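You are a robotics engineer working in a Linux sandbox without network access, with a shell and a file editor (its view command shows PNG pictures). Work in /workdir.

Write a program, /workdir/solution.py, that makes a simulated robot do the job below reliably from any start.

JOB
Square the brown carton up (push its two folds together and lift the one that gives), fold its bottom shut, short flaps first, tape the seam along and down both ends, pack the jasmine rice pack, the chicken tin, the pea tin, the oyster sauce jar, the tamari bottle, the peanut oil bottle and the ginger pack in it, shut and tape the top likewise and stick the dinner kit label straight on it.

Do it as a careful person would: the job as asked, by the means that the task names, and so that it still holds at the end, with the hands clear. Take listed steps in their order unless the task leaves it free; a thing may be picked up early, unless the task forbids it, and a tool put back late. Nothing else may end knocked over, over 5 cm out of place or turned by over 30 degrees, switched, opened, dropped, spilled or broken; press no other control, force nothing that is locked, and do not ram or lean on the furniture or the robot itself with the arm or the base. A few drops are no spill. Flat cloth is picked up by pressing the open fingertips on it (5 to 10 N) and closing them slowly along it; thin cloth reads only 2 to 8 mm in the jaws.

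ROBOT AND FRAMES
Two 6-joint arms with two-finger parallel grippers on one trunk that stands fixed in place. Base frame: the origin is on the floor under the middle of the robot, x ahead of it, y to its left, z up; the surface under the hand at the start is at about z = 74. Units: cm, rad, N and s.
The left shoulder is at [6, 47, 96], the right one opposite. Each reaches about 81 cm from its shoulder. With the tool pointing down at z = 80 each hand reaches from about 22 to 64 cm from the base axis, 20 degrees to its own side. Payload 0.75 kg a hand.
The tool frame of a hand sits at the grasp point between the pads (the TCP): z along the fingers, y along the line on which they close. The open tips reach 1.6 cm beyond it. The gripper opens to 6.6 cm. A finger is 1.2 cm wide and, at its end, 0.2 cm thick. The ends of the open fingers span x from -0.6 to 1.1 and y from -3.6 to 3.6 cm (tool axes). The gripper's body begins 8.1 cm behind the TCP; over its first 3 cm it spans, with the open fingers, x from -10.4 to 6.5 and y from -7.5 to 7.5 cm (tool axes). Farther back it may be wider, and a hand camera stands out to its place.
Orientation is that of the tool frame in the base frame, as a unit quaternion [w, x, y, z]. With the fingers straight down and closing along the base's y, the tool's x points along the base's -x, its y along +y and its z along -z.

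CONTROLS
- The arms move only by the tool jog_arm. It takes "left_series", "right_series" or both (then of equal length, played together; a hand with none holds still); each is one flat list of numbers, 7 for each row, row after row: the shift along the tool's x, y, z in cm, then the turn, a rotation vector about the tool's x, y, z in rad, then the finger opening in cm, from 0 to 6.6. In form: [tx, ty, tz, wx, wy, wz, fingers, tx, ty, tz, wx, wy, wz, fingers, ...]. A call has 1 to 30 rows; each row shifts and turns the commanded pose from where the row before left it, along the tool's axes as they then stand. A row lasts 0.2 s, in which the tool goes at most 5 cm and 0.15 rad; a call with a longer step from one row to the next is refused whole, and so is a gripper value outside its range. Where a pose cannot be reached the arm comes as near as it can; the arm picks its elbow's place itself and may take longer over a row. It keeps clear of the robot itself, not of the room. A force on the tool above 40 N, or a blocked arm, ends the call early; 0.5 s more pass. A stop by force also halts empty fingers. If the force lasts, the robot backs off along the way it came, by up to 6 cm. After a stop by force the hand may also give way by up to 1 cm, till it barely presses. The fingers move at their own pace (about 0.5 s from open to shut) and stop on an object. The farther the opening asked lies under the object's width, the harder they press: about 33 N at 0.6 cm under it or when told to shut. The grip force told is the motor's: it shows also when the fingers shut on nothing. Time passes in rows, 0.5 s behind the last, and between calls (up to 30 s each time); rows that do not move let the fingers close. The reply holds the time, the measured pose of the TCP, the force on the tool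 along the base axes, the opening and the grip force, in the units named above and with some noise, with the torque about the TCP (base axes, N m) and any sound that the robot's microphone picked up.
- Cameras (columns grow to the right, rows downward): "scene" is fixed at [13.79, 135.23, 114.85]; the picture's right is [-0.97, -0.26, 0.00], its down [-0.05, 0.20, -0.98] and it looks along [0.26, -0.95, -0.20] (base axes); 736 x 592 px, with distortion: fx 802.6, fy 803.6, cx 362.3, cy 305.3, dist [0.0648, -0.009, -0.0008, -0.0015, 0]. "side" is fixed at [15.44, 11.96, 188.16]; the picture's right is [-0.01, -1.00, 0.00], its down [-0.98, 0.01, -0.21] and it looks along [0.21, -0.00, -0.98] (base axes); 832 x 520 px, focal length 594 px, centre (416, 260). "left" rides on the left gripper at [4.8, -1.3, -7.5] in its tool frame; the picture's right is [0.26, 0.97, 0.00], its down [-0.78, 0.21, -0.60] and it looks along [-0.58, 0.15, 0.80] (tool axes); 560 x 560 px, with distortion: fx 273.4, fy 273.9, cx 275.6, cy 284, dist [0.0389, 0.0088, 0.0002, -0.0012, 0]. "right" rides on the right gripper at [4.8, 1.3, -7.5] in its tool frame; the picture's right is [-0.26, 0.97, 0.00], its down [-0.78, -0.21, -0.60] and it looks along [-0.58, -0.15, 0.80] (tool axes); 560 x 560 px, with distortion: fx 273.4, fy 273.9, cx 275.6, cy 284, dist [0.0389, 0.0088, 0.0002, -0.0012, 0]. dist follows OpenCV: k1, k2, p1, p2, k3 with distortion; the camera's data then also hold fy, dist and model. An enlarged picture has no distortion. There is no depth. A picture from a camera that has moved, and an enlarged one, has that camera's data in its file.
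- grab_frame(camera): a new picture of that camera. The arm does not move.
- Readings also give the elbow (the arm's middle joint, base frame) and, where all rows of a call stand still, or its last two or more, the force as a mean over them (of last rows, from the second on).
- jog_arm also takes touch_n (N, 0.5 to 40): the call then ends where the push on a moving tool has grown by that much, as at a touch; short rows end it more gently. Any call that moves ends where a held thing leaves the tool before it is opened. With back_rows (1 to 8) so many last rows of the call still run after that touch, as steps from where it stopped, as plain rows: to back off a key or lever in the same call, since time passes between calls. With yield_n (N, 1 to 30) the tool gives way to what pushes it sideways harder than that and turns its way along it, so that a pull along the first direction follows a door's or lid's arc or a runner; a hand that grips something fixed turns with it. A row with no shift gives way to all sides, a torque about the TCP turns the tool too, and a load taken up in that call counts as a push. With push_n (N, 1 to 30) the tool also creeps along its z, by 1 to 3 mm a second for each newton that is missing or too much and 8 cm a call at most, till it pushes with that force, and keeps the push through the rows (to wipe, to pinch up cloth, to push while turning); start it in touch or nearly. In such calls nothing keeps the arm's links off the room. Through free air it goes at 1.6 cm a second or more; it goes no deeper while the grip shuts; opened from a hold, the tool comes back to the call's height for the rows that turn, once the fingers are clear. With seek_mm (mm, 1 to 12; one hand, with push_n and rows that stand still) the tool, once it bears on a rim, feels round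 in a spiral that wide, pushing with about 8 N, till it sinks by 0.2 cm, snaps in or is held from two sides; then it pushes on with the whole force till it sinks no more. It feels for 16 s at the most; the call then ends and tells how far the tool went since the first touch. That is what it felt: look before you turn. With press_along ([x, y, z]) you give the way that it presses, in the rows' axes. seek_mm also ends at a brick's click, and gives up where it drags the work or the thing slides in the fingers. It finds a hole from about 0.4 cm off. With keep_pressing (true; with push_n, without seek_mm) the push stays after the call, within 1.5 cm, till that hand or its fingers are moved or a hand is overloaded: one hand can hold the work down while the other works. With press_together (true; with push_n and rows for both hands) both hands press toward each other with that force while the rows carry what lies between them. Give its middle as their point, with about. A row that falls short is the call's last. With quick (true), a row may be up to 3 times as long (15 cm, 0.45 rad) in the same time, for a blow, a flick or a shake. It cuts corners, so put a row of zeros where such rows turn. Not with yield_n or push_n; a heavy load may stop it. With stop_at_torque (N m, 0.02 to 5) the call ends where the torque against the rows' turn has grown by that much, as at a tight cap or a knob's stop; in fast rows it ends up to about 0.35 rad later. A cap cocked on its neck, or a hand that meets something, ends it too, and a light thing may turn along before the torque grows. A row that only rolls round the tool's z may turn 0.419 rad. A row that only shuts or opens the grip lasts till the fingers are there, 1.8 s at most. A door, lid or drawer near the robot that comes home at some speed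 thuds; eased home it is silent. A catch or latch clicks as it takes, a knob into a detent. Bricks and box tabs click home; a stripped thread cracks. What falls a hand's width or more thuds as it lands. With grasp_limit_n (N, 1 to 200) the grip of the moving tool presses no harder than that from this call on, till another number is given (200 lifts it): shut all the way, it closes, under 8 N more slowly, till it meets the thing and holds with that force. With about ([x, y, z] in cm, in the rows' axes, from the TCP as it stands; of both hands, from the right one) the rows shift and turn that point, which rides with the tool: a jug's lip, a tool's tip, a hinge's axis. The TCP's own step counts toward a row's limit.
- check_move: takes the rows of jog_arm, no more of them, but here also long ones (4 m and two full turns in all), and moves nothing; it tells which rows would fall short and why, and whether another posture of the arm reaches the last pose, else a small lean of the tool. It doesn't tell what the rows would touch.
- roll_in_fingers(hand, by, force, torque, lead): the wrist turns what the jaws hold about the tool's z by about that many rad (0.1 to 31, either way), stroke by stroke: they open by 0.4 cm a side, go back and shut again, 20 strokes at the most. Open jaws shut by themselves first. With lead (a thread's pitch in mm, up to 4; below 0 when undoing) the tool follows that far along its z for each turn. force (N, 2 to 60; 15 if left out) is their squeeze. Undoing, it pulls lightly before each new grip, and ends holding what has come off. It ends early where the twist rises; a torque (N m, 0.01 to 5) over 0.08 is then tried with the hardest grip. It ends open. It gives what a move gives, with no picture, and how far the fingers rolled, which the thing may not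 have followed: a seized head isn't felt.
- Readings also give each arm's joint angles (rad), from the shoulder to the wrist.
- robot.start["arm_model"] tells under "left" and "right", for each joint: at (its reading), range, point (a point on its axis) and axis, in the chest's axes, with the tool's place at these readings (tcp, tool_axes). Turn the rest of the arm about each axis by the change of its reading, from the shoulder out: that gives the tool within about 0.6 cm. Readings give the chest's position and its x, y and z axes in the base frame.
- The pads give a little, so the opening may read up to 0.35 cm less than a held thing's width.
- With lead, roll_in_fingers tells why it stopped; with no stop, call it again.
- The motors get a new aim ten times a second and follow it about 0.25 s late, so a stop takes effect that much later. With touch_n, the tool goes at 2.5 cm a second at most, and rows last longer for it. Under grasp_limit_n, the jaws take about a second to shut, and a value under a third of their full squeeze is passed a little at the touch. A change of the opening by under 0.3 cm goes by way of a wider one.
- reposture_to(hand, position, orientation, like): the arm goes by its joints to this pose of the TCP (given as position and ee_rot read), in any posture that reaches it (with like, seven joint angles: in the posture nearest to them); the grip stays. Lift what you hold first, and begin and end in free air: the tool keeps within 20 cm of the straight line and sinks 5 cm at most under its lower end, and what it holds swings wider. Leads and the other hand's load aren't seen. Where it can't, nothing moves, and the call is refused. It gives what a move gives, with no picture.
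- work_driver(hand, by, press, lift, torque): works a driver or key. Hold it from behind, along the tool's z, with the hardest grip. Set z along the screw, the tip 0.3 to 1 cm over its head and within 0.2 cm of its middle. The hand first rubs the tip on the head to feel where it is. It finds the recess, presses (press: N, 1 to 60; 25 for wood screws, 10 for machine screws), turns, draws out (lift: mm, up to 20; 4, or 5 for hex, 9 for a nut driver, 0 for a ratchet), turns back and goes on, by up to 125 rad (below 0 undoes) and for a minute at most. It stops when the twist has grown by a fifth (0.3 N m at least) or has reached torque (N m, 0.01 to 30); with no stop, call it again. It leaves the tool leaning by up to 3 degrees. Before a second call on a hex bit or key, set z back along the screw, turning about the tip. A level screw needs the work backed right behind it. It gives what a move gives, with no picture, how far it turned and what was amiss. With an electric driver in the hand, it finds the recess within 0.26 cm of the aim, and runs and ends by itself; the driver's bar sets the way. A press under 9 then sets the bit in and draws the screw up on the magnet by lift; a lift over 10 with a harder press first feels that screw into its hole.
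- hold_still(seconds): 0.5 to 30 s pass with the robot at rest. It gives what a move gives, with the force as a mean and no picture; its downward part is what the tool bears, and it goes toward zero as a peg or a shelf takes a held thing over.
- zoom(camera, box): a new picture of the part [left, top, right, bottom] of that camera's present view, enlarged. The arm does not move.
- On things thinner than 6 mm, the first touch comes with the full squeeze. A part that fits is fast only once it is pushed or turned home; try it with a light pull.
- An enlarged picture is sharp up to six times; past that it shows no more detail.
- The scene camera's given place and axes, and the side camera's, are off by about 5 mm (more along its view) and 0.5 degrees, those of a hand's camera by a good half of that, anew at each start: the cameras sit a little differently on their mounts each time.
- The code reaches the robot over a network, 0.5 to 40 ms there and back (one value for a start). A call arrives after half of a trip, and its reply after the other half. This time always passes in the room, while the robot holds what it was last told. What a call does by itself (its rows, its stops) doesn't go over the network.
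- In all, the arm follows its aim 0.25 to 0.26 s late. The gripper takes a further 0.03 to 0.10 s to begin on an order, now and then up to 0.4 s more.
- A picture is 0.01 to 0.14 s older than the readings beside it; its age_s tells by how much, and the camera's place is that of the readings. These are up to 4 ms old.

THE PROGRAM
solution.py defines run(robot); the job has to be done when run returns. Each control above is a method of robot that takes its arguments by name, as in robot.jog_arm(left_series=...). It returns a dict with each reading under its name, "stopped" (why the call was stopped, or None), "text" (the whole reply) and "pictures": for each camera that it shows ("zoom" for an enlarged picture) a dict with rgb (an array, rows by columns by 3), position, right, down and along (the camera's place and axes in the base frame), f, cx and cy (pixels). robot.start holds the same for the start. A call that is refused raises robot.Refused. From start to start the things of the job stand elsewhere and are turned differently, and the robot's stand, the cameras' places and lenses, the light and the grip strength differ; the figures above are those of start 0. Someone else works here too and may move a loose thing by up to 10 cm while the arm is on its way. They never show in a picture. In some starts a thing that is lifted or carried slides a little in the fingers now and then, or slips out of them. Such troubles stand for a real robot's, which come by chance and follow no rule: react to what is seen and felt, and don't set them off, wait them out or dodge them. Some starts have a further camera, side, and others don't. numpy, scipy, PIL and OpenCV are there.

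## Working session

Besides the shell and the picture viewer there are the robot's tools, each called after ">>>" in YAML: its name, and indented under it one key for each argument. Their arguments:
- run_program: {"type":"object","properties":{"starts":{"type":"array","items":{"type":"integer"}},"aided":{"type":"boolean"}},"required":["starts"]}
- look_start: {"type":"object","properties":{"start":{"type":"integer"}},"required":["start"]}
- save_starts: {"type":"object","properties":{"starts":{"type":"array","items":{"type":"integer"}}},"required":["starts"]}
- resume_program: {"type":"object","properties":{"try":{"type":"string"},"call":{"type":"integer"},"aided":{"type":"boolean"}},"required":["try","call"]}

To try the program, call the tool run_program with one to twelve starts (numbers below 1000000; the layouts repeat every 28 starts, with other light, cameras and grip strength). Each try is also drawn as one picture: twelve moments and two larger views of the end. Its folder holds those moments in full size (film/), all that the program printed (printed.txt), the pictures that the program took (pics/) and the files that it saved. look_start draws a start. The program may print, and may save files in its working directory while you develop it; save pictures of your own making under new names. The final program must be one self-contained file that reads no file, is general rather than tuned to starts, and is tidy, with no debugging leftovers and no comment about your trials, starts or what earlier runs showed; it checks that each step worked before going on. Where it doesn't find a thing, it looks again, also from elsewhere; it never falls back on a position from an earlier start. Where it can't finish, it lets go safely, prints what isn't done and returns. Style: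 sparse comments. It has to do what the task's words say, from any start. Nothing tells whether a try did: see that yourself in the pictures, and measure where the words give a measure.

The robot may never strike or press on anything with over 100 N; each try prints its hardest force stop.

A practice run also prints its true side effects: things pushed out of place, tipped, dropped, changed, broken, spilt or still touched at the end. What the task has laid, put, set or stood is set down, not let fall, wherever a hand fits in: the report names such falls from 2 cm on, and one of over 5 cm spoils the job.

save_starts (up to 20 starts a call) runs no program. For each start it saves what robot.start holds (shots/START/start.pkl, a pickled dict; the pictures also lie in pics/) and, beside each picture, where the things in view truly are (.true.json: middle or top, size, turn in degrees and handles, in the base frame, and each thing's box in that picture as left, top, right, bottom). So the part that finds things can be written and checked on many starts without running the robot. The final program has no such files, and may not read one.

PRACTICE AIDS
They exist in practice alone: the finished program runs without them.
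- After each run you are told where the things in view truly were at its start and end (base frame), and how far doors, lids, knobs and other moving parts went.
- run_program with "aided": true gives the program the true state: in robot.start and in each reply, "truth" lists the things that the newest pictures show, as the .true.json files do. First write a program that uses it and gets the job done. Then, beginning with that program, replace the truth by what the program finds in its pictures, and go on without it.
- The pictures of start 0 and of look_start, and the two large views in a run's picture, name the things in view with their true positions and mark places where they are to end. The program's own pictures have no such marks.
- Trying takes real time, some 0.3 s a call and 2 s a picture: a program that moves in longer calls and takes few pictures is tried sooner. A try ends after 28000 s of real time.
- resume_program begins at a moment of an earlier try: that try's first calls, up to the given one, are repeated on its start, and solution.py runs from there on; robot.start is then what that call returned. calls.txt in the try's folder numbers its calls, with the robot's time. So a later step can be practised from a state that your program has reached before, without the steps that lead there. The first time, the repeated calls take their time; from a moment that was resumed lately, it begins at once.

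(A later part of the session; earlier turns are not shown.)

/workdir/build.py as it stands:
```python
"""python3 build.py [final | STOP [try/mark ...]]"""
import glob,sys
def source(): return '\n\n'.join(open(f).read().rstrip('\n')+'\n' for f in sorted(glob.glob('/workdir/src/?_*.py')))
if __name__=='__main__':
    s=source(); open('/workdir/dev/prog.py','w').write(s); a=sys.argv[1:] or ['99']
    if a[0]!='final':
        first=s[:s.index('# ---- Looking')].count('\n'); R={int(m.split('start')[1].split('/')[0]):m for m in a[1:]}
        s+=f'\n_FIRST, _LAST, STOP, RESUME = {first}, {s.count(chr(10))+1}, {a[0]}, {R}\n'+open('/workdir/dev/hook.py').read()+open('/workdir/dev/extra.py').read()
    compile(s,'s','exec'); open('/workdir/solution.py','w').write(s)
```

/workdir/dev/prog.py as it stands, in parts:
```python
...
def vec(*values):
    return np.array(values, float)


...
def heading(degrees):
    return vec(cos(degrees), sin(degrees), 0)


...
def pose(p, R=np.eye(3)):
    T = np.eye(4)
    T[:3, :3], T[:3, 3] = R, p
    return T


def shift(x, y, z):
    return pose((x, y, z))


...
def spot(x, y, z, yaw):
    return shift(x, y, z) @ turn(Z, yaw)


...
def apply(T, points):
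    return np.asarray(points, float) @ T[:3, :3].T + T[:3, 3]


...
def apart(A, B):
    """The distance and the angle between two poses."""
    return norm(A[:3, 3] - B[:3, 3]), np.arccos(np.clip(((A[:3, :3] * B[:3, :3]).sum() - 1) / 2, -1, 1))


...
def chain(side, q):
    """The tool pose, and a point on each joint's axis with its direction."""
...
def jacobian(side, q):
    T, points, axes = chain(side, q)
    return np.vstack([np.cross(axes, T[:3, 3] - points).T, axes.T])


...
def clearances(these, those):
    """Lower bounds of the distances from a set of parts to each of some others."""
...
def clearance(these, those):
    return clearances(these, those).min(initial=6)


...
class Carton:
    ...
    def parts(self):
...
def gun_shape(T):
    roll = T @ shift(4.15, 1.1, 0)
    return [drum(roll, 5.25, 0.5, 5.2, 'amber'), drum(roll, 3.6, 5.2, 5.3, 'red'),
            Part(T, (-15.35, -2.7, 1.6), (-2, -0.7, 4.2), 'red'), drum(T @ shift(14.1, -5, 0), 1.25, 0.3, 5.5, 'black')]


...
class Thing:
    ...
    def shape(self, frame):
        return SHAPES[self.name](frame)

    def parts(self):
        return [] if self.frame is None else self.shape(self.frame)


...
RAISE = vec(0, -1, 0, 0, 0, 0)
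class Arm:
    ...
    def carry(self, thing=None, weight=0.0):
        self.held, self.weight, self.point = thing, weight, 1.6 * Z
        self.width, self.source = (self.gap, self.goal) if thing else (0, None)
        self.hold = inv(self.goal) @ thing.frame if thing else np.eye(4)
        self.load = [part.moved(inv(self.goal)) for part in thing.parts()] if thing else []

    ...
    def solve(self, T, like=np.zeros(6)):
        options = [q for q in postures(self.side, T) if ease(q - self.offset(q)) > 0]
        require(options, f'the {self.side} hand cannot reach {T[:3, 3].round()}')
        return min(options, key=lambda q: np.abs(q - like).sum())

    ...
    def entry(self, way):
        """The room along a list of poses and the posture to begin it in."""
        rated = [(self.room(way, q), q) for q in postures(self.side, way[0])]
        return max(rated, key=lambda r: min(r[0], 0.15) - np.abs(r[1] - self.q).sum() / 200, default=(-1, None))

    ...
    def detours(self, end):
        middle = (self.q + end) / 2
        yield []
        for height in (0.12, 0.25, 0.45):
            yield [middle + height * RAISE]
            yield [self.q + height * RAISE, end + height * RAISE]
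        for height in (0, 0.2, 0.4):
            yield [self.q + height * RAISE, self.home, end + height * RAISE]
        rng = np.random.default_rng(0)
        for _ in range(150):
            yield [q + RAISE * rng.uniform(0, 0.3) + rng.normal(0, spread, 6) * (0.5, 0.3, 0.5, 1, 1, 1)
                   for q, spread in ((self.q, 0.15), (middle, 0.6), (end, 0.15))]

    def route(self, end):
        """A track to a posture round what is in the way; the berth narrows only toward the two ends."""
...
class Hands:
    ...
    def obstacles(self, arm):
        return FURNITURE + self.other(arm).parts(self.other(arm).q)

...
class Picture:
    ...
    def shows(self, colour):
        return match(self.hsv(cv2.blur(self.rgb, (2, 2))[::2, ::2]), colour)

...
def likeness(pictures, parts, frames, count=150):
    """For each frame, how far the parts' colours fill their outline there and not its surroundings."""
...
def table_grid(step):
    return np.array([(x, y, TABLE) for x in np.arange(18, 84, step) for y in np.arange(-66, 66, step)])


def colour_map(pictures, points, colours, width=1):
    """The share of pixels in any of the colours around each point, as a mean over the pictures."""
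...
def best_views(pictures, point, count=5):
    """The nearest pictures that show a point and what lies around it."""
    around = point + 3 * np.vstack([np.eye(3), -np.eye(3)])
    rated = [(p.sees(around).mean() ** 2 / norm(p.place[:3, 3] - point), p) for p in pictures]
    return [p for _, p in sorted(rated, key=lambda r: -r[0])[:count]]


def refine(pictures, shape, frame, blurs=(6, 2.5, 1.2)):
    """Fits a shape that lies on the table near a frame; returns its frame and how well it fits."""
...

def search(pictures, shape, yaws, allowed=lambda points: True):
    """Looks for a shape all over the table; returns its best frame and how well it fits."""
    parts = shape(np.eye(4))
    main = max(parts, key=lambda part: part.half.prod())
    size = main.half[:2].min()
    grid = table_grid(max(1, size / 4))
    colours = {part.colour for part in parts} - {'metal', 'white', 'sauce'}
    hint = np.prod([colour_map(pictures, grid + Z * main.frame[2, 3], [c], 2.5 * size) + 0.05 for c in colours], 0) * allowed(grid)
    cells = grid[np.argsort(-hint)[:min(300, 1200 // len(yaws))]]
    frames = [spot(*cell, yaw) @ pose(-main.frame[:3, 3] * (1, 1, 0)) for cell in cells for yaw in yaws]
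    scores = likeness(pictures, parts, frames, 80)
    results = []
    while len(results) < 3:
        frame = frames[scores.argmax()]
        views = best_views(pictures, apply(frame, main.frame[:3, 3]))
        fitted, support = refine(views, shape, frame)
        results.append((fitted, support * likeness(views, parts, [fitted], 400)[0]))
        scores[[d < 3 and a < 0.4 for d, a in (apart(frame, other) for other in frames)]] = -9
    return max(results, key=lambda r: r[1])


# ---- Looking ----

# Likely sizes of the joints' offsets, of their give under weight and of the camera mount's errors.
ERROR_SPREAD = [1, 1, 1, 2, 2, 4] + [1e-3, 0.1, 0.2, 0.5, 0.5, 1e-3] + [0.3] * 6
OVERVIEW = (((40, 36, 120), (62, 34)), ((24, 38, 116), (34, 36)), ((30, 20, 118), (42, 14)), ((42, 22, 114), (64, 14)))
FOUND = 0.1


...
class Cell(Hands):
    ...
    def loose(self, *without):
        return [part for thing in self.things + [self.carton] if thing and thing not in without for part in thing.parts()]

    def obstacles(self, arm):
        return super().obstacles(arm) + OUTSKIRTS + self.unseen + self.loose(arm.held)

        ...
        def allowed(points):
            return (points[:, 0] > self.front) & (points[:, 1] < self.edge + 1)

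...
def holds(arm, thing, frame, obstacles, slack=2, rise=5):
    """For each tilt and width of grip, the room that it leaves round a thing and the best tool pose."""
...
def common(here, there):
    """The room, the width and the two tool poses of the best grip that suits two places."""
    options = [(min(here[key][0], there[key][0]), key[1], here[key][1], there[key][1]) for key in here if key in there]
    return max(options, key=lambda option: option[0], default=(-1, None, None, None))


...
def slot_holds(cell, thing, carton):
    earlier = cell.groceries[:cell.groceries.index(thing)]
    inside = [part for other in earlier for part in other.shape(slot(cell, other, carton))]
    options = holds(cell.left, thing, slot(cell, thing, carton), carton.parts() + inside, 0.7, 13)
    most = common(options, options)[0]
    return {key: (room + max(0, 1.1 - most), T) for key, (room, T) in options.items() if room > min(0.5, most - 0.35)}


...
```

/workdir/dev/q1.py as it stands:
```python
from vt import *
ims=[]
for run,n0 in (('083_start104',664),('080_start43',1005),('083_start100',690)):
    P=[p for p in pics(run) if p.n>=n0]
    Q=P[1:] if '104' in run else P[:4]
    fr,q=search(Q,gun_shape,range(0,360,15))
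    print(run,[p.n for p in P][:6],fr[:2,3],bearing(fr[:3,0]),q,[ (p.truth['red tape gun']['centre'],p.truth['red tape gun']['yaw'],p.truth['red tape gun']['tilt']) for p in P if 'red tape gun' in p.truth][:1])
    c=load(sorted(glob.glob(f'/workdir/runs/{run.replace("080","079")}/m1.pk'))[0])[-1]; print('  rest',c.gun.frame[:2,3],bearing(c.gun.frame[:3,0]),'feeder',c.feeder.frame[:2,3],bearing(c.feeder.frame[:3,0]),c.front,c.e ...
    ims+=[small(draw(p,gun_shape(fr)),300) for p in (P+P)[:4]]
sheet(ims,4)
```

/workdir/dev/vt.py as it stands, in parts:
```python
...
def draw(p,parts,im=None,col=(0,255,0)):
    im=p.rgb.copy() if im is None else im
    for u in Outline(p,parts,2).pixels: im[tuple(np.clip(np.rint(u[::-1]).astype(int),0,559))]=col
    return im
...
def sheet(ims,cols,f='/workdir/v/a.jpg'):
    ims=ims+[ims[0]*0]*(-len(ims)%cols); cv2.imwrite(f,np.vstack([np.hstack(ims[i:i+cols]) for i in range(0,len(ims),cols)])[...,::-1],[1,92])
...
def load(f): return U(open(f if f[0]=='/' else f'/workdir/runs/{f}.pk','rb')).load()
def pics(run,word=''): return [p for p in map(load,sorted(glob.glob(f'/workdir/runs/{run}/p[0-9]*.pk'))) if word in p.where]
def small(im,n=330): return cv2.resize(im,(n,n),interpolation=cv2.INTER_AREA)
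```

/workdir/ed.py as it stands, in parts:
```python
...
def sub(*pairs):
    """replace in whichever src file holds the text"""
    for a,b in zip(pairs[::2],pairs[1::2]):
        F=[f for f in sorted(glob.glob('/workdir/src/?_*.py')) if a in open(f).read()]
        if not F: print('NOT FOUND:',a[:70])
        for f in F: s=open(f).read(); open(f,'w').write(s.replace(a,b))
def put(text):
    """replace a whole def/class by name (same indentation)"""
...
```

View /workdir/v/a.jpg

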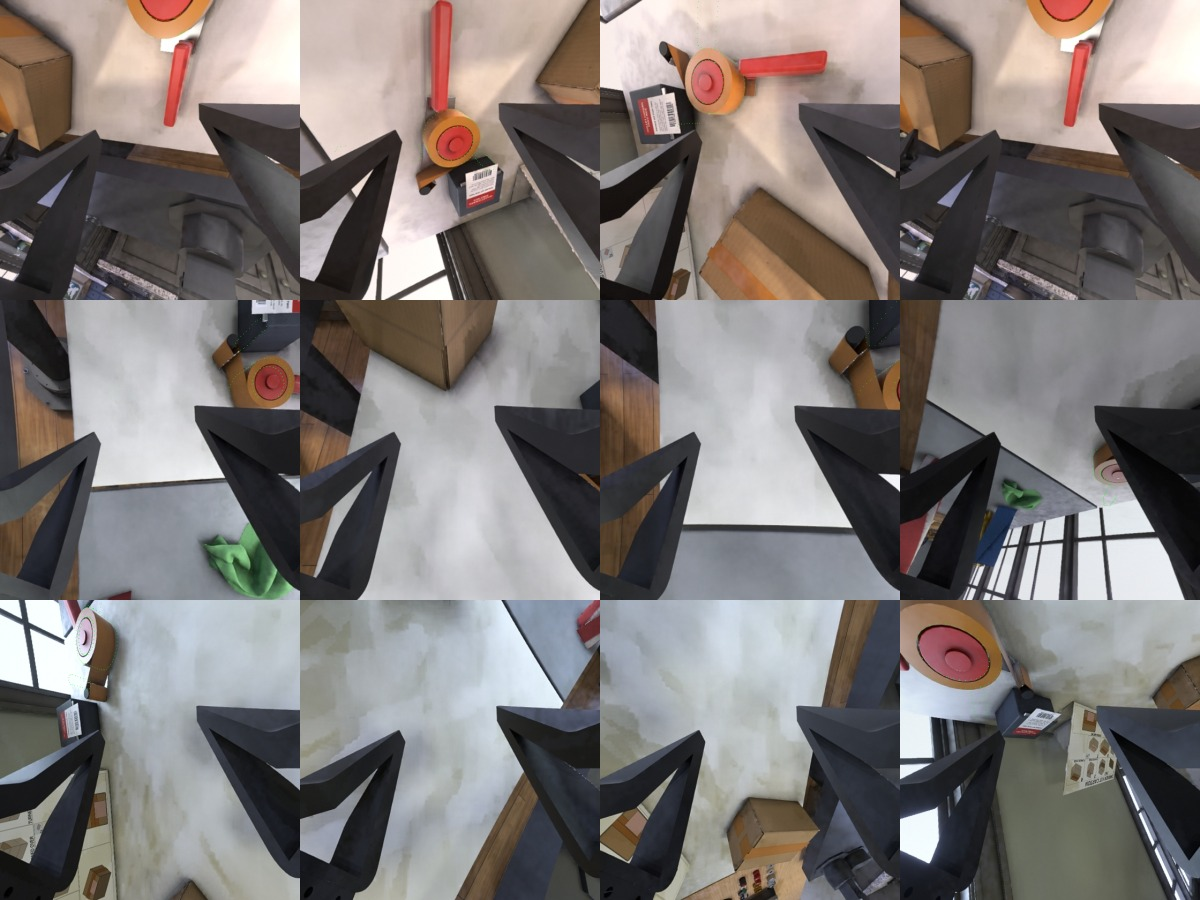

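```bash
cd /workdir && cat dev/hook.py | head -120; cat dev/extra.py | head -80; grep -E "RETRY|FAIL" runs/07[6-9]_*/log.txt runs/08*/log.txt | cut -c1-170 | head -70
```

```text
# ======== development harness ========
import pickle, os, sys, time, traceback
np.set_printoptions(precision=1, suppress=True, linewidth=250)
_LOG = open('log.txt', 'w'); _CALLS = open('moves.txt', 'w')
def log(*a): print(*a, file=_LOG, flush=True); print(*a, file=_CALLS, flush=True)
def fmt(v): return '(' + ','.join('%.1f' % x for x in v) + ')'
class _Robot:
    def __init__(s, robot): s.r = robot; s.start = robot.start; s.Refused = robot.Refused; s.n = 0; s.truth = {}; s.now = {}; s.last = robot.start; s.see(robot.start)
    def see(s, r): s.now = {t['name']: t for t in r.get('truth') or []}; s.truth.update(s.now)
    def __getattr__(s, name):
        def call(**k):
            s.n += 1; r = getattr(s.r, name)(**k); s.see(r)
            if name in ('jog_arm', 'hold_still'): s.last = r
            if r['stopped']: log('   !!', s.n, r['stopped'])
            extra = {a: b for a, b in r.items() if a not in ('stopped', 'text', 'time', 'chest position', 'chest axes', 'pictures', 'truth', 'taken', 'stops so far') and 'stopped' not in a and not a.startswith(('left_', 'right_'))}
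            extra = {a: b for a, b in extra.items() if 'joints allow' not in a}
            if extra and name != 'zoom': (log if set(extra) - {'heard'} or 'thud' in str(extra) else lambda *a: print(*a, file=_CALLS))('   --', s.n, extra)
            return r
        return call
def _where(): return ' '.join(f'{f.name}:{f.lineno}' for f in traceback.extract_stack()[:-2] if f.filename == __file__ and f.lineno > _FIRST and f.lineno < _LAST and f.name not in ('run', '<lambda>', 'attempt'))
def _state():
    o = []
    for n, t in R.now.items():
        if 'now' in t and 'carton' in n: o.append('S=%.0f' % (180 - t['now'] if 'back' in n else t['now']) if 'wall' in n else ''.join(w[0] for w in n.split()[2:4]) + '=%.0f' % t['now'] if abs(t['now']) > 1.5 else '')
    t = R.now.get('brown carton')
    return ' '.join(sorted(set(o))) + (f" C{fmt(t['centre'])} y{t['yaw']:g} t{t['tilt']:g}" if t else '')
def _wrap(owner, name):
    def deco(f):
        old = getattr(owner, name) if owner else globals()[name]
        new = lambda *a, **k: f(old, *a, **k)
        setattr(owner, name, new) if owner else globals().__setitem__(name, new)
    return deco
@_wrap(Hands, 'play')
def _(old, c, tracks, *a, **k):
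    try: return old(c, tracks, *a, **k)
    finally:
        print(R.n, R.last['time'], _where(), *[f"| {a.side[0]} {fmt(a.at[:3,3])} e{fmt(a.lag)} F{np.round(R.last[a.side+'_contact_force']).astype(int).tolist()} g{a.gap}{_feel(a)}" for a in tracks], _state(), file=_CALLS, flush=True)
        for a, t in tracks.items():
            if np.abs(t[-1] - a.reading).max() > 1.5 and not R.last['stopped']: log('   branch', R.n, t[-1], a.reading)
class _P(pickle.Pickler):
    def persistent_id(s, o): return o.__name__ if isinstance(o, type) and globals().get(o.__name__) is o else 'R' if o is R else None
class _U(pickle.Unpickler):
    def persistent_load(s, n): return globals()[n]
def _dump(name, o): _P(open(name + '.pk', 'wb')).dump(o)
def _pstate(p): return {**vars(p), 'rgb': cv2.imencode('.jpg', p.rgb[..., ::-1], [1, 97])[1], 'clear': cv2.imencode('.png', p.clear)[1]}
def _pset(p, d): vars(p).update(d, rgb=np.ascontiguousarray(cv2.imdecode(d['rgb'], 1)[..., ::-1]), clear=cv2.imdecode(d['clear'], 0))
Picture.__getstate__, Picture.__setstate__ = _pstate, _pset
_SEEN = []; _FITS = []; _ALL = []
@_wrap(Cell, 'picture')
def _(old, c, *a, **k):
    p = old(c, *a, **k); p.n = R.n; p.truth = dict(R.now); p.where = _where(); _SEEN[:] = [p]; _dump(f'p{R.n:04d}', p); return p
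@_wrap(None, 'fit')
def _(old, *a, **k):
    r = old(*a, **k); _FITS[:] = [r]; _ALL.append(r); return r
_Q = [0]
@_wrap(None, 'refine')
def _(old, *a, **k):
    r = old(*a, **k); _Q[0] = r[1]; return r
def _draw(name, parts):
    p = _SEEN[0]; im = p.rgb[..., ::-1].copy()
    for u in Outline(p, parts, 2).pixels: cv2.circle(im, tuple(np.rint(u).astype(int).tolist()), 1, (0, 255, 0), -1)
    cv2.putText(im, f'{START} {R.n} {name}', (5, 25), 0, .8, (0, 255, 255), 2); cv2.imwrite(f'v_{R.n:04d}_{name}.jpg', im)
def _off(th):
    n = {'tape gun': 'red tape gun', 'label feeder': 'dinner kit label'}.get(th.name, th.name); t = R.truth.get(n)
    if not t or th.frame is None: return f'{th.name[:4]} ?'
    c = th.frame @ shift(0, 0, 0 if 'label' in n else 2.9 if 'gun' in n else th.height / 2)
    return f"{th.name[:4]}{fmt(c[:2,3]-t['centre'][:2])}" + ('' if th.round else '%.0f' % wrap(bearing(th.frame[:3, 0]) - t['yaw'] - 90 * ('label' in n), 180)) + (f" TILT{t['tilt']}" if t['tilt'] > 3 else '')
def _coff(c):
    t = R.now.get('brown carton')
    return f"at{fmt(c.carton.frame[:2,3])} y{c.carton.yaw:.0f} S{c.carton.corner:.0f} {c.carton.upper.round().astype(int).tolist()} " + (f"err{fmt(c.carton.wall(LEFT)[:3,3]-t['centre'])}{wrap(c.carton.yaw-t['yaw'],180):.0f}" if t else '')
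@_wrap(Cell, 'measure')
def _(old, c, *a, **k):
    try: return old(c, *a, **k)
    finally: log('  measure', R.n, 'sup %.2f/%d' % _FITS[0][1:] if _FITS else '', _coff(c), '|', _state().split(' C(')[0]); _SEEN and _draw('carton', c.carton.parts())
@_wrap(Cell, 'sight')
def _(old, c, th, *a, **k):
    r = old(c, th, *a, **k); (log if r > 1 else lambda *a: print(*a, file=_CALLS))('  sight', R.n, 'q%.2f moved %.1f' % (_Q[0], r), _off(th)); _draw(th.name[:4].strip(), th.parts()); return r
@_wrap(Cell, 'calibrate')
def _(old, c):
    try: return old(c)
    finally: log('  calibrate sup %.2f' % _FITS[0][1], fmt(c.left.errors[:6]), fmt(c.right.errors[:6]), c.carton and _coff(c))
@_wrap(None, 'gauge_gun')
def _(old, c, *a, **k):
    try: return old(c, *a, **k)
    finally:
        _draw('gun', tape_shape(c.right.at @ c.right.hold) + c.carton.parts()); H = c.right.hold @ GUN_GRASP; log('  gun', R.n, fmt(H[:3, 3]), fmt(np.degrees(rotvec(H[:3, :3]))), 'sup %.2f' % _FITS[0][1], _feel(c.right))
@_wrap(None, 'place')
def _(old, *a, **k):
    th = next(x for x in a if isinstance(x, Arm)).held; r = old(*a, **k); log('  placed', R.n, fmt(th.frame[:2, 3]), _off(th)); return r
@_wrap(None, 'let_go')
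def _(old, c, *a, **k):
    e = sys.exc_info()[1]; e and log('  RETRY', R.n, str(e)[:90], [(x.name, x.lineno) for x in traceback.extract_tb(e.__traceback__) if _FIRST < x.lineno < _LAST][1:]); e and snap('retry', (42, 10, 85), 35); return old(c, *a, **k)
@_wrap(None, 'tape_shares')
def _(old, c, *a, **k):
    r = old(c, *a, **k); log('  tape', R.n, np.round(r, 2).tolist()); return r
@_wrap(None, 'label')
def _(old, c, *a, **k):
    try: return old(c, *a, **k)
    finally: t = R.truth.get('dinner kit label'); log('  label', [(fmt(f[0]), round(f[1], 2)) for f in _ALL[-3:]], t and (fmt(apply(inv(c.carton.top), t['centre'])), t['yaw'], t['tilt']), c.carton.yaw, _state())
def _roller(a):
    t, b = R.now.get('red tape gun'), R.now.get('brown carton'); G = a.at @ a.hold; c = a.hands.carton
    if not t or not b: return ''
    u, v = unit(apply(G, (0, 0, 2.9)) - apply(G, (-9.35, -1.7, 2.9))), unit(np.array(t['centre']) - t['handles'][0]); Q = rot(np.cross(u, v)) @ G[:3, :3]
    yaw = c.yaw + wrap(b['yaw'] - c.yaw, 180); side = np.sign(apply(inv(c.frame), b['centre'])[1]); T = spot(*b['centre'], yaw) @ shift(-8 * side * cos(c.corner), -8.16 * side, 5.6)
    return 'T' + fmt(apply(inv(T), t['centre'] + Q @ (14.1, -5, 0))) + 't%d' % t['tilt']
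def _feel(a):
    c = a.hands
    return (' R' + fmt(apply(inv(c.carton.top), (a.at @ a.hold @ ROLLER)[:3, 3])) + _roller(a) if a.held is c.gun else '') + _feel2(a)
def _feel2(a):
    if not a.push.any(): return ''
    J = jacobian(a.side, a.reading); n = unit(a.push); j = (J.T @ np.r_[n, np.cross(a.at[:3, :3] @ a.point, n)] / 100 * GIVE / DRAG)
    d = (a.q - a.offset(a.q) - a.reading + a.trim + 0 * DRAG * a.drag) / DRAG
    return ' P%.0f%+.1f' % (norm(a.push), j @ d / (j @ j))
def snap(name, at=None, size=22, cam='scene'):
    p = R.r.start['pictures'].get(cam) or _CAMS[cam]; d = np.array(at) - p['position']; z = d @ p['along']; u = p['cx'] + p['f'] * (d @ p['right']) / z; v = p['cy'] + p['f'] * (d @ p['down']) / z; s = p['f'] * size / z; H, W = p['rgb'].shape[:2]
    im = R.zoom(camera=cam, box=[max(0, u - s), max(0, v - s * H / W), min(W, u + s), min(H, v + s * H / W)])['pictures']['zoom']['rgb'][..., ::-1].copy()
    cv2.putText(im, f'{START} {R.n} {name}', (5, 25), 0, .8, (0, 255, 255), 2); cv2.imwrite(f'v_{R.n:04d}_{name}.jpg', im)
START = int(os.getcwd().split('start')[-1]) if 'start' in os.getcwd() else -1
@_wrap(None, 'peel_label')
def _(old, c, *a, **k):
    r = old(c, *a, **k); c.picture(c.right); snap('peeled', c.right.at[:3, 3] - 8 * Z, 20); return r
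@_wrap(Cell, 'flaps_down')
def _(old, c, p, flaps, others):
    n = len(_ALL); r = old(c, p, flaps, others); e = [(f[1] - .5) * f[2] / len(p) for f in _ALL[n:]]; log('  flaps', R.n, r, [round(a - b) for a, b in zip(e[::2], e[1::2])], _state().split(' C(')[0]); return r
runs/076_start28/log.txt:FAIL 7 tape the bottom Trouble('a hand is held up') [('swing', 1731), ('move', 519), ('move', 675), ('follow', 652), ('tries', 26)]
runs/076_start33/log.txt:FAIL 7 tape the bottom Trouble('a hand is held up') [('swing', 1731), ('move', 519), ('move', 675), ('follow', 652), ('tries', 26)]
runs/076_start44/log.txt:FAIL 7 tape the bottom Trouble('a hand is held up') [('swing', 1731), ('move', 519), ('move', 675), ('follow', 652), ('tries', 26)]
runs/076_start48/log.txt:FAIL 7 tape the bottom Trouble('a hand is held up') [('swing', 1731), ('move', 519), ('move', 675), ('follow', 652), ('tries', 26)]
runs/078_start28/log.txt:FAIL 7 tape the bottom Trouble('the tape does not stick') [('attempt', 1952), ('tape', 1824), ('run_gun', 1782), ('require', 21)]
runs/078_start41/log.txt:  RETRY 101 something slipped out of the fingers [('<lambda>', 1904), ('make_room', 1373), ('make_handy', 1266), ('set_aside', 1256), ('place', 1
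runs/078_start41/log.txt:  RETRY 210 the carton did not open [('open_up', 1423)]
runs/078_start41/log.txt:  RETRY 213 the right hand cannot work at [46.  6. 91.] [('open_up', 1406)]
runs/078_start41/log.txt:  RETRY 218 the right hand cannot work at [46.  6. 91.] [('open_up', 1406)]
runs/078_start41/log.txt:  RETRY 223 the right hand cannot work at [46.  6. 91.] [('open_up', 1406)]
runs/078_start41/log.txt:FAIL 3 open the carton Trouble('the right hand cannot work at [46.  6. 91.]') [('attempt', 1952), ('open_up', 1406), ('reach', 612), ('require', 
runs/078_start54/log.txt:FAIL 7 tape the bottom Trouble('the carton does not look as it should') [('attempt', 1952), ('tape', 1825), ('tape_shares', 1804), ('measure', 10
runs/079_start38/log.txt:  RETRY 408 something slipped out of the fingers [('<lambda>', 1955), ('pack', 1292), ('place', 1216)]
runs/079_start38/log.txt:  RETRY 476 the oyster sauce jar is not to be seen [('gather', 1982), ('find', 1082)]
runs/079_start38/log.txt:  RETRY 545 the oyster sauce jar is not to be seen [('gather', 1982), ('find', 1082)]
runs/079_start38/log.txt:  RETRY 614 the oyster sauce jar is not to be seen [('gather', 1982), ('find', 1082)]
runs/079_start38/log.txt:FAIL 14 pack the oyster sauce jar Trouble('the oyster sauce jar is not to be seen') [('attempt', 1991), ('gather', 1982), ('find', 1082)]
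runs/079_start43/log.txt:  RETRY 101 the jasmine rice pack does not stay in its place [('<lambda>', 1945), ('make_room', 1381), ('make_handy', 1270), ('set_aside', 1260),
runs/079_start43/log.txt:  RETRY 132 the jasmine rice pack does not stay in its place [('<lambda>', 1945), ('make_room', 1381), ('make_handy', 1270), ('set_aside', 1260),
runs/079_start43/log.txt:  RETRY 160 the jasmine rice pack does not stay in its place [('<lambda>', 1945), ('make_room', 1381), ('make_handy', 1270), ('set_aside', 1260),
runs/079_start43/log.txt:FAIL 7 tape the bottom Trouble('something slipped out of the fingers') [('reach', 616), ('travel', 610), ('<genexpr>', 610), ('play', 661), ('che
runs/079_start45/log.txt:  RETRY 131 something slipped out of the fingers [('<lambda>', 1945), ('make_room', 1381), ('make_handy', 1270), ('set_aside', 1260), ('place', 1
runs/079_start47/log.txt:  RETRY 74 the flat carton is not clearly seen [('survey', 1135), ('calibrate', 1042)]
runs/079_start47/log.txt:  RETRY 147 the flat carton is not clearly seen [('survey', 1135), ('calibrate', 1042)]
runs/079_start47/log.txt:FAIL 9 turn the carton over Trouble('the right hand cannot work at [ 29. -13.  92.]') [('attempt', 1992), ('turn_over', 1590), ('reach', 615), ('
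runs/079_start55/log.txt:  RETRY 101 something slipped out of the fingers [('<lambda>', 1945), ('make_room', 1381), ('make_handy', 1270), ('set_aside', 1260), ('place', 1
runs/079_start55/log.txt:  RETRY 135 something slipped out of the fingers [('<lambda>', 1945), ('make_room', 1381), ('make_handy', 1270), ('set_aside', 1260), ('pick', 12
runs/079_start55/log.txt:  RETRY 217 the carton did not open [('open_up', 1433)]
runs/079_start55/log.txt:  RETRY 248 the carton did not open [('open_up', 1433)]
runs/079_start55/log.txt:FAIL 7 tape the bottom Trouble('something slipped out of the fingers') [('move', 534), ('move', 692), ('follow', 672), ('play', 661), ('check_loa
runs/080_start43/log.txt:FAIL 7 tape the bottom Trouble('the right hand cannot work at [ 49. -29. 114.]') [('retrieve_gun', 1774), ('take_gun', 1726), ('approach', 1688),
runs/081_start47/log.txt:  RETRY 116 something slipped out of the fingers [('<lambda>', 1977), ('make_room', 1385), ('make_handy', 1274), ('set_aside', 1264), ('place', 1
runs/081_start55/log.txt:  RETRY 448 something slipped out of the fingers [('<lambda>', 1987), ('pack', 1296), ('pick', 1205)]
runs/083_start100/log.txt:  RETRY 362 the pea tin slipped out of the fingers [('<lambda>', 1985), ('make_room', 1387), ('make_handy', 1276), ('set_aside', 1266), ('pick',
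runs/083_start100/log.txt:  RETRY 507 the oyster sauce jar slipped out of the fingers [('<lambda>', 1989), ('pack', 1298), ('pick', 1207)]
runs/083_start100/log.txt:FAIL 19 tape the top Trouble('the tape gun is not to be seen') [('tape', 1899), ('run_gun', 1874), ('retrieve_gun', 1774), ('find_gun', 1767), (
runs/083_start102/log.txt:  RETRY 409 the pea tin slipped out of the fingers [('<lambda>', 1989), ('pack', 1298), ('pick', 1207)]
runs/083_start104/log.txt:  RETRY 456 the peanut oil bottle slipped out of the fingers [('<lambda>', 1989), ('pack', 1298), ('place', 1222)]
runs/083_start104/log.txt:FAIL 19 tape the top Trouble('the right hand cannot work at [ 47. -29. 114.]') [('run_gun', 1855), ('take_gun', 1728), ('approach', 1690), ('rea
runs/083_start107/log.txt:  RETRY 387 the left hand finds no free way [('<lambda>', 1989), ('pack', 1298), ('place', 1222)]
runs/083_start107/log.txt:  RETRY 407 the left hand finds no free way [('<lambda>', 1989), ('pack', 1298), ('place', 1222)]
runs/083_start107/log.txt:  RETRY 427 the left hand finds no free way [('<lambda>', 1989), ('pack', 1298), ('place', 1222)]
runs/083_start107/log.txt:  RETRY 447 the left hand finds no free way [('<lambda>', 1989), ('pack', 1298), ('place', 1222)]
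```

```bash
cd /workdir && sed -n 120,200p dev/hook.py; cat dev/f.sh; for r in 079_start55 079_start43 080_start43 083_start100; do echo == $r; grep -n "take_gun\|return_gun" runs/$r/moves.txt | tail -4 | cut -c1-230; done; grep -n "def stretch" -A4 src/a_kin.py; grep -n "^HAND\|^FURN\|^OUTSK\|^UNSEEN" -A1 src/*.py; grep -n "def tip" -A4 src/a_kin.py; grep -n "def lean" -A3 src/a_kin.py; grep -n "class Thing" -A40 src/b_shapes.py
```

```text
START = int(os.getcwd().split('start')[-1]) if 'start' in os.getcwd() else -1
def run(robot):
    global R, _CAMS
    R = _Robot(robot); first = 0; t0 = time.time(); _CAMS = robot.start.get('pictures')
    if robot.start['time'] > 0: first, R.n, R.truth, _CAMS, cell = _U(open(f'/workdir/runs/{RESUME[START]}.pk', 'rb')).load()
    else: cell = Cell(R)
    for o, fresh in zip([cell, *cell.arms], (lambda c: [c, *c.arms])(Cell(R))): vars(o).update({k: v for k, v in vars(fresh).items() if k not in vars(o)})
    _S = list(steps(cell)); _S.insert(2, ("-", lambda c: None))
    for k, (name, step) in list(enumerate(_S))[first:STOP]:
        try: attempt(cell, step)
        except Exception as e:
            log('FAIL', k, name, repr(e), [(x.name, x.lineno) for x in traceback.extract_tb(e.__traceback__) if x.lineno < _LAST][-5:]); snap('fail', (42, 0, 85), 35); return
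        cell.wait(.5); _dump(f'm{k+1}', (k + 1, R.n, R.truth, _CAMS, cell)); log(f'# m{k+1} call {R.n} t {R.last["time"]:.0f} real {time.time()-t0:.0f} {name}')
        if k == 0:
            log('  front', cell.front, 'edge', cell.edge, *map(_off, cell.things))
            pickle.dump({'edge': cell.edge, 'front': cell.front, **{t.name: t.frame for t in cell.things}}, open(f'/workdir/data/lay{START%28}.pkl', 'wb'))
    log('DONE')
f () 
{ 
    awk -v a=$2 -v b=$3 '{n=$1; if($1=="--"||$1=="!!")n=$2; if(n ~ /^[0-9]+$/) on=(n>=a&&n<=b); if(on) print}' runs/$1/moves.txt | sed -E 's/ S=9.*//; s/tape:[0-9]+ run_gun:[0-9]+ //; s/:[0-9]+//g; s/\{.heard.: //' | cut -c1-150
}
== 079_start55
271:353 569.1 tape:1865 run_gun:1824 take_gun:1734 | r (46.3,-40.5,114.1) e(0.0,-0.1,0.4) F[0, 0, -8] g2.19 R(41.0,-24.7,7.3)T(40.9,-22.3,7.3)t94 S=92 bb=90 fb=90 rb=90 C(42.6,5.7,87.7) y143 t90
335:406 653.6 tape:1865 run_gun:1838 return_gun:1740 | r (45.6,-40.5,114.4) e(-0.6,-0.1,0.6) F[1, 1, -1] g2.17 R(40.1,-23.0,7.6)T(39.1,-26.7,6.9)t92 S=92 bb=90 fb=90 lb=92 rb=91 C(42.6,5.5,87.6) y146 t90
336:407 655.1 tape:1865 run_gun:1838 return_gun:1741 | r (46.0,-40.7,97.4) e(-0.2,-0.3,0.7) F[1, 0, -2] g2.17 R(40.6,-22.7,-9.2)T(39.5,-26.3,-9.8)t92 S=92 bb=90 fb=90 lb=92 rb=91 C(42.6,5.5,87.6) y146 t90
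338:411 660.7 tape:1865 run_gun:1838 return_gun:1743 | r (40.7,-39.5,81.0) e(0.0,0.0,0.0) F[-4, 1, 3] g0.0 S=92 bb=90 fb=90 lb=92 rb=91 C(42.7,5.6,87.6) y146 t90
== 079_start43
263:349 503.9 tape:1865 run_gun:1824 take_gun:1726 | r (42.9,-35.7,76.7) e(0.2,0.1,0.0) F[-8, -2, 3] g2.24 S=92 bb=90 fb=90 rb=93 C(42.5,6.3,87.7) y147 t90
264:350 508.0 tape:1865 run_gun:1824 take_gun:1732 | r (49.4,-37.3,96.6) e(0.2,-0.0,-0.2) F[2, 0, -10] g2.18 R(40.0,-21.5,-10.4)T(40.5,-20.2,-10.5)t91 S=92 bb=90 fb=90 rb=93 C(42.5,6.3,87.7) y147 t90
265:351 509.5 tape:1865 run_gun:1824 take_gun:1734 | r (49.3,-37.3,113.8) e(0.1,0.0,0.1) F[-1, 0, -9] g2.17 R(39.9,-21.4,6.9)T(40.4,-20.2,6.7)t92 S=92 bb=90 fb=90 rb=93 C(42.5,6.3,87.7) y147 t90
318:393 575.4 tape:1865 run_gun:1838 return_gun:1740 | r (49.0,-37.2,114.3) e(-0.2,0.1,0.5) F[-5, 2, 0] g0.01 S=92 bb=90 fb=90 lb=94 rb=93 C(42.4,6.4,87.6) y147 t90
== 080_start43
13:FAIL 7 tape the bottom Trouble('the right hand cannot work at [ 49. -29. 114.]') [('retrieve_gun', 1774), ('take_gun', 1726), ('approach', 1688), ('reach', 619), ('require', 25)]
== 083_start100
525:641 1031.4 tape:1899 run_gun:1855 take_gun:1736 | r (37.3,-54.5,76.8) e(0.3,-0.0,0.1) F[-6, 1, 6] g2.3 S=92 bt=90 ft=90 lb=90 lt=90 C(42.9,5.6,79.7) y-33 t90
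526:642 1035.7 tape:1899 run_gun:1855 take_gun:1742 | r (44.1,-51.1,96.8) e(-0.3,-0.0,0.1) F[7, -4, -9] g2.18 R(44.3,-37.8,-2.4)T(43.9,-37.4,-2.7)t93 S=92 bt=90 ft=90 lb=90 lt=90 C(42.9,5.6,79.7) y-33 t90
527:643 1037.2 tape:1899 run_gun:1855 take_gun:1744 | r (44.7,-51.5,114.3) e(0.2,-0.4,0.6) F[1, -1, -9] g2.18 R(45.2,-37.7,15.2)T(45.0,-37.2,15.2)t94 S=92 bt=90 ft=90 lb=90 lt=90 C(42.9,5.6,79.7) y-33 t90
578:686 1109.4 tape:1899 run_gun:1871 return_gun:1752 | r (44.8,-50.4,97.6) e(-0.1,-0.1,0.8) F[2, 0, 3] g0.01 S=92 bt=90 fb=90 ft=90 lt=90 rt=90 C(42.8,5.6,79.7) y-33 t90
152:def stretch(side, T):
153-    return norm(T[:3, 3] - T[:3, 2] * HAND - SHOULDER[side])
154-
155-
156-def postures(side, T):
src/b_shapes.py:99:FURNITURE = [block((-30, -70, 60), (18.7, 70, 84)), block((20, -120, 60), (120, 120, TABLE))]
src/b_shapes.py:100:FURNITURE += [drum(pose(SHOULDER[side]), 8, -14, 4, None) for side in SIDES]
src/b_shapes.py:101:OUTSKIRTS = [block((65, -120, TABLE), (120, 120, 110))] + [block((15, 58 * s, TABLE), (65, 120 * s, 88)) for s in (-1, 1)]
src/b_shapes.py:102:UNSEEN = block((20, -70, TABLE), (90, 70, 86))
src/b_shapes.py-103-
121:def tip(point, along, camera):
122-    """The tool pose with the fingertips at a point and the hand's camera on a given side."""
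123-    return pose(point, aim(along, camera)) @ shift(-0.25, 0, -1.6)
124-
125-
117:def lean(degrees, toward):
118-    return unit(toward) * sin(degrees) - Z * cos(degrees)
119-
120-
203:class Thing:
204-    """Something loose, with its frame under its foot."""
205-
206-    def __init__(self, name):
207-        self.name, self.frame, self.lost = name, None, False
208-        parts = self.shape(np.eye(4))
209-        self.height, self.head = parts[-1].frame[2, 3] + parts[-1].half[2], 2 * parts[-1].half[:2]
210-        self.round, self.bite = all(part.curved for part in parts), 1.9 if len(parts) < 3 else 1.45
211-        self.yaws = [0] if self.round else range(0, 180, 30) if len(parts) == 1 else range(0, 360, 15)
212-        self.fallen_yaws = range(-110, 70 if len(parts) < 3 else 250, 20)
213-        self.sides = [shift(self.height / 2, 0, parts[0].half[k]) @ turn(Y, -90) @ turn(Z, 90 * k) for k in range(2 - self.round)]
214-
215-    @property
216-    def fallen(self):
217-        return self.frame is not None and self.frame[2, 2] < 0.5
218-
219-    def shape(self, frame):
220-        return SHAPES[self.name](frame)
221-
222-    def parts(self):
223-        return [] if self.frame is None else self.shape(self.frame)
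```

```bash
cd /workdir && cat ed.py | head -30; source dev/f.sh; f 083_start107 372 392; ls runs/083_start107/p03[78]*; cat > dev/q3.py <<'E'
from vt import *
p=load(sorted(glob.glob('/workdir/runs/083_start107/p038[0-6].pk'))[-1]); c=p.arm.hands; a=c.left; th=c.groceries[1]
room,width,T,end=common(holds(a,th,th.frame,c.loose(th)),slot_holds(c,th,c.carton))
a.q=a.solve(T,a.q); a.gap=width; a.grip=0; a.carry(th,1.2); print(room,T[:3,2],c.carton.upper,c.carton.frame[:3,3],c.carton.yaw)
ob=c.obstacles(a)
for z in (0,2,5,8,12,16):
    q=a.solve(shift(0,0,z)@T,a.q); print(z,clearance(a.parts(q),c.carton.parts()),clearance(a.parts(q)[-len(a.load):],c.carton.parts()))
a.q=a.solve(shift(0,0,5)@T,a.q)
r,q=a.entry([shift(0,0,13)@end,end]); print(a.q,q,np.sort(clearances(a.parts(q),ob))[:4],np.sort(clearances(a.parts(a.q),ob))[:4])
t=time.time()
try: tr=a.route(q); print([chain('left',x)[0][:3,3].round().tolist() for x in tr],[round(clearance(a.parts(x),c.carton.parts()),1) for x in tr])
except Trouble as e: print(e)
print(time.time()-t)
E
cd dev; python3 q3.py
```

```text
import glob
def sub(*pairs):
    """replace in whichever src file holds the text"""
    for a,b in zip(pairs[::2],pairs[1::2]):
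        F=[f for f in sorted(glob.glob('/workdir/src/?_*.py')) if a in open(f).read()]
        if not F: print('NOT FOUND:',a[:70])
        for f in F: s=open(f).read(); open(f,'w').write(s.replace(a,b))
def put(text):
    """replace a whole def/class by name (same indentation)"""
    import re
    text=text.strip('\n')+'\n'; head=re.match(r'( *)(def|class) \w+[(:]',text); ind=head.group(1)
    for f in sorted(glob.glob('/workdir/src/?_*.py')):
        s=open(f).read(); m=re.search('^'+re.escape(head.group(0)),s,re.M)
        if m:
            e=re.compile(r'\n+(?= {0,%d}\S)|\n*\Z'%len(ind)).search(s,m.end())
            open(f,'w').write(s[:m.start()]+text.rstrip('\n')+s[e.start():]); return
    print('NOT FOUND:',head.group(0))
373 666.8 pack pick sight find look | l (25.4,27.5,93.3) e(-0.3,-0.2,-0.2) F[3, -6, -1] g6.61
376 671.4 pack pick sight find look | l (32.3,29.6,95.9) e(-0.0,-0.2,-0.1) F[-7, 2, -2] g6.61
  sight 378 q0.10 moved inf chic(0.9,-0.4)
379 678.5 pack pick | l (34.9,20.5,87.4) e(-0.1,-0.2,-0.2) F[-5, 3, 1] g6.61
  sight 381 q0.75 moved 0.6 chic(1.0,-1.0)
382 680.9 pack pick | l (35.6,16.5,82.5) e(-0.1,-0.1,-0.1) F[0, 1, 3] g6.61
  sight 384 q0.72 moved 0.4 chic(0.9,-0.6)
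385 683.4 pack pick straddle | l (35.5,17.0,79.5) e(-0.1,0.1,-0.1) F[1, 0, 4] g6.61
386 684.8 pack pick | l (35.6,17.0,79.5) e(-0.1,0.1,-0.1) F[0, -1, 4] g5.26
387 685.9 pack pick | l (35.7,16.7,84.4) e(0.1,-0.2,-0.2) F[-1, 0, -6] g5.26
  RETRY 387 the left hand finds no free way [('<lambda>', 1989), ('pack', 1298), ('place', 1222)]
389 688.6 let_go | l (35.6,16.8,96.9) e(-0.0,-0.1,-0.1) F[0, 0, -7] g5.26
390 694.5 let_go place | l (35.4,16.6,84.6) e(-0.2,-0.3,-0.0) F[1, 0, 1] g5.26
391 695.4 let_go place lower | l (35.5,16.7,82.5) e(-0.1,-0.2,-0.1) F[2, 0, 2] g5.26
392 696.5 let_go place lower | l (35.4,16.9,79.7) e(-0.2,-0.0,-0.1) F[1, -2, 1] g5.26
runs/083_start107/p0372.pk
runs/083_start107/p0375.pk
runs/083_start107/p0378.pk
runs/083_start107/p0381.pk
runs/083_start107/p0384.pk
0.5432005380847227 [ 0.18 -0.5  -0.85] [-70.01 -69.15 -61.64 -70.76] [36.71 -1.3  79.8 ] -32.60139946750049
0 0.2899022075309059 3.29592001118872
2 1.2916581948970536 3.295918011199562
5 0.7605851234161949 1.4440578969060085
8 -1.1257868962127566 -1.1257868962127566
12 -2.386774016659377 -2.386774016659377
16 1.6132259833427414 1.6132259833427414
[-0.67  0.24  2.16 -0.86  0.38  1.32] [-1.08  0.9   0.66 -2.61 -1.39  1.89] [2.3  2.65 2.83 3.1 ] [0.76 2.49 2.5  2.71]
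the left hand finds no free way
0.6479966640472412
```

```bash
cd /workdir && cat > /tmp/e.py <<'E'
from ed import *
sub("""        rng = np.random.default_rng(0)
        for _ in range(150):""","""        for height, angle in itertools.product((0.35, 0.55), range(0, 360, 45)):
            aside = self.q + np.linalg.pinv(jacobian(self.side, self.q)[:3]) @ (6 * heading(angle))
            yield [aside, aside + height * RAISE, end + 0.15 * RAISE]
        rng = np.random.default_rng(0)
        for _ in range(150):""",
"np.arange(-66, 66, step)","np.arange(-78, 66, step)")
put('''
def search(pictures, shape, yaws, allowed=lambda points: True):
    """Looks for a shape all over the table; returns its best frame and how well it fits."""
    def frames_at(cells):
        return [spot(*cell, yaw) @ pose(-foot) for cell in cells for yaw in yaws]

    def rated(frame):
        views = best_views(pictures, apply(frame, main.frame[:3, 3]))
        fitted, support = refine(views, shape, frame)
        return fitted, support * likeness(views, parts, [fitted], 400)[0]

    parts = shape(np.eye(4))
    main = max(parts, key=lambda part: part.half.prod())
    size, foot = main.half[:2].min(), main.frame[:3, 3] * (1, 1, 0)
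    grid = table_grid(max(1, size / 4))
    colours = {part.colour for part in parts} - {'metal', 'white', 'sauce'}
    hint = np.prod([colour_map(pictures, grid + Z * main.frame[2, 3], [c], 2.5 * size) + 0.05 for c in colours], 0) * allowed(grid)
    frames = frames_at(grid[np.argsort(-hint)[:min(300, 1200 // len(yaws))]])
    scores = likeness(pictures, parts, frames, 80)
    results = []
    while len(results) < 3:
        frame = frames[scores.argmax()]
        results.append(rated(frame))
        scores[[d < 3 and a < 0.4 for d, a in (apart(frame, other) for other in frames)]] = -9
    best = max(results, key=lambda r: r[1])
    turned = frames_at([apply(best[0], foot)])
    return max(best, rated(turned[likeness(pictures, parts, turned, 400).argmax()]), key=lambda r: r[1])
''')
E
python3 /tmp/e.py; cd dev; python3 q3.py | tail -2; python3 q1.py
```

```text
[[38.0, 19.0, 85.0], [40.0, 21.0, 85.0], [40.0, 21.0, 89.0], [41.0, 20.0, 92.0], [41.0, 20.0, 96.0], [41.0, 20.0, 100.0], [40.0, 21.0, 104.0], [39.0, 21.0, 108.0], [41.0, 18.0, 111.0], [42.0, 15.0, 113.0], [43.0, 12.0, 115.0], [45.0, 14.0, 115.0], [47.0, 15.0, 116.0], [48.0, 17.0, 117.0], [49.0, 19.0, 118.0], [50.0, 20.0, 119.0], [52.0, 19.0, 120.0], [53.0, 18.0, 120.0], [54.0, 17.0, 120.0], [54.0, 16.0, 120.0], [55.0, 15.0, 119.0], [55.0, 13.0, 118.0], [55.0, 12.0, 117.0], [54.0, 10.0, 115.0], [53.0, 8.0, 113.0], [52.0, 6.0, 111.0], [50.0, 4.0, 109.0], [48.0, 2.0, 107.0], [46.0, 0.0, 105.0], [43.0, -2.0, 102.0], [43.0, -2.0, 99.0], [44.0, -2.0, 96.0], [43.0, -2.0, 93.0]] [np.float64(0.6), np.float64(1.3), np.float64(0.9), np.float64(2.1), np.float64(3.1), np.float64(6.0), np.float64(6.0), np.float64(6.0), np.float64(6.0), np.float64(6.0), np.float64(6.0), np.float64(6.0), np.float64(6.0), np.float64(6.0), np.float64(6.0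), np.float64(6.0), np.float64(6.0), np.float64(6.0), np.float64(6.0), np.float64(6.0), np.float64(6.0), np.float64(6.0), np.float64(6.0), np.float64(6.0), np.float64(6.0), np.float64(6.0), np.float64(6.0), np.float64(6.0), np.float64(6.0), np.float64(6.0), np.float64(6.0), np.float64(5.5), np.float64(2.3)]
0.7868595123291016
083_start104 [664, 668, 671] [ 49.22 -40.15] 75.30449162716691 0.21637985665522808 []
  rest [ 40.04 -33.82] 9.553683289435805 feeder [ 60.98 -31.15] -0.17953638138899722 20.5 54.0
080_start43 [1008, 1011, 1015, 1018, 1021] [ 72.57 -36.26] 179.00462248594687 0.11655938946736705 [([72.6, -36.7, 76.9], 167.0, 0)]
  rest [ 45.87 -33.78] 6.907561212695805 feeder [ 67.69 -21.57] 1.4806049174178808 26.0 53.5
083_start100 [696, 699, 702, 705, 708, 711] [ 60.96 -68.51] 45.181826230608515 0.08390994035471179 [([66.3, -68.1, 76.9], 113.0, 0)]
  rest [ 40.4  -51.85] 14.342506628455592 feeder [ 71.05 -46.65] 2.1419337724861167 20.5 34.0
```

```bash
cd /workdir/dev && cat > q4.py <<'E'
from vt import *
P=[p for p in pics('083_start104') if p.n>=668]
fr,q=search(P,gun_shape,range(0,360,15)); foot=vec(4.15,1.1,0); c=apply(fr,foot)
F=[spot(*c,y)@pose(-foot) for y in range(0,360,15)]
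for n in (80,400,2000): print(likeness(P,gun_shape(np.eye(4)),F,n))
ims=[]
for p in P:
    ims+=[small(draw(p,gun_shape(F[0]),draw(p,gun_shape(fr)),(0,0,255)),500), small(np.dstack([p.shows(k) for k in ('red','amber','black')]).__mul__(255).astype(np.uint8),500)]
sheet(ims,2)
E
python3 q4.py
```

```text
[0.41 0.37 0.48 0.41 0.37 0.51 0.48 0.46 0.41 0.42 0.4  0.3  0.36 0.37 0.39 0.37 0.29 0.25 0.32 0.39 0.47 0.44 0.4  0.45]
[0.35 0.35 0.45 0.42 0.39 0.41 0.36 0.41 0.42 0.39 0.4  0.36 0.33 0.39 0.38 0.39 0.41 0.35 0.38 0.41 0.41 0.41 0.37 0.41]
[0.42 0.42 0.48 0.44 0.43 0.44 0.44 0.46 0.44 0.4  0.39 0.39 0.37 0.4  0.4  0.44 0.47 0.45 0.45 0.46 0.44 0.45 0.43 0.46]
```

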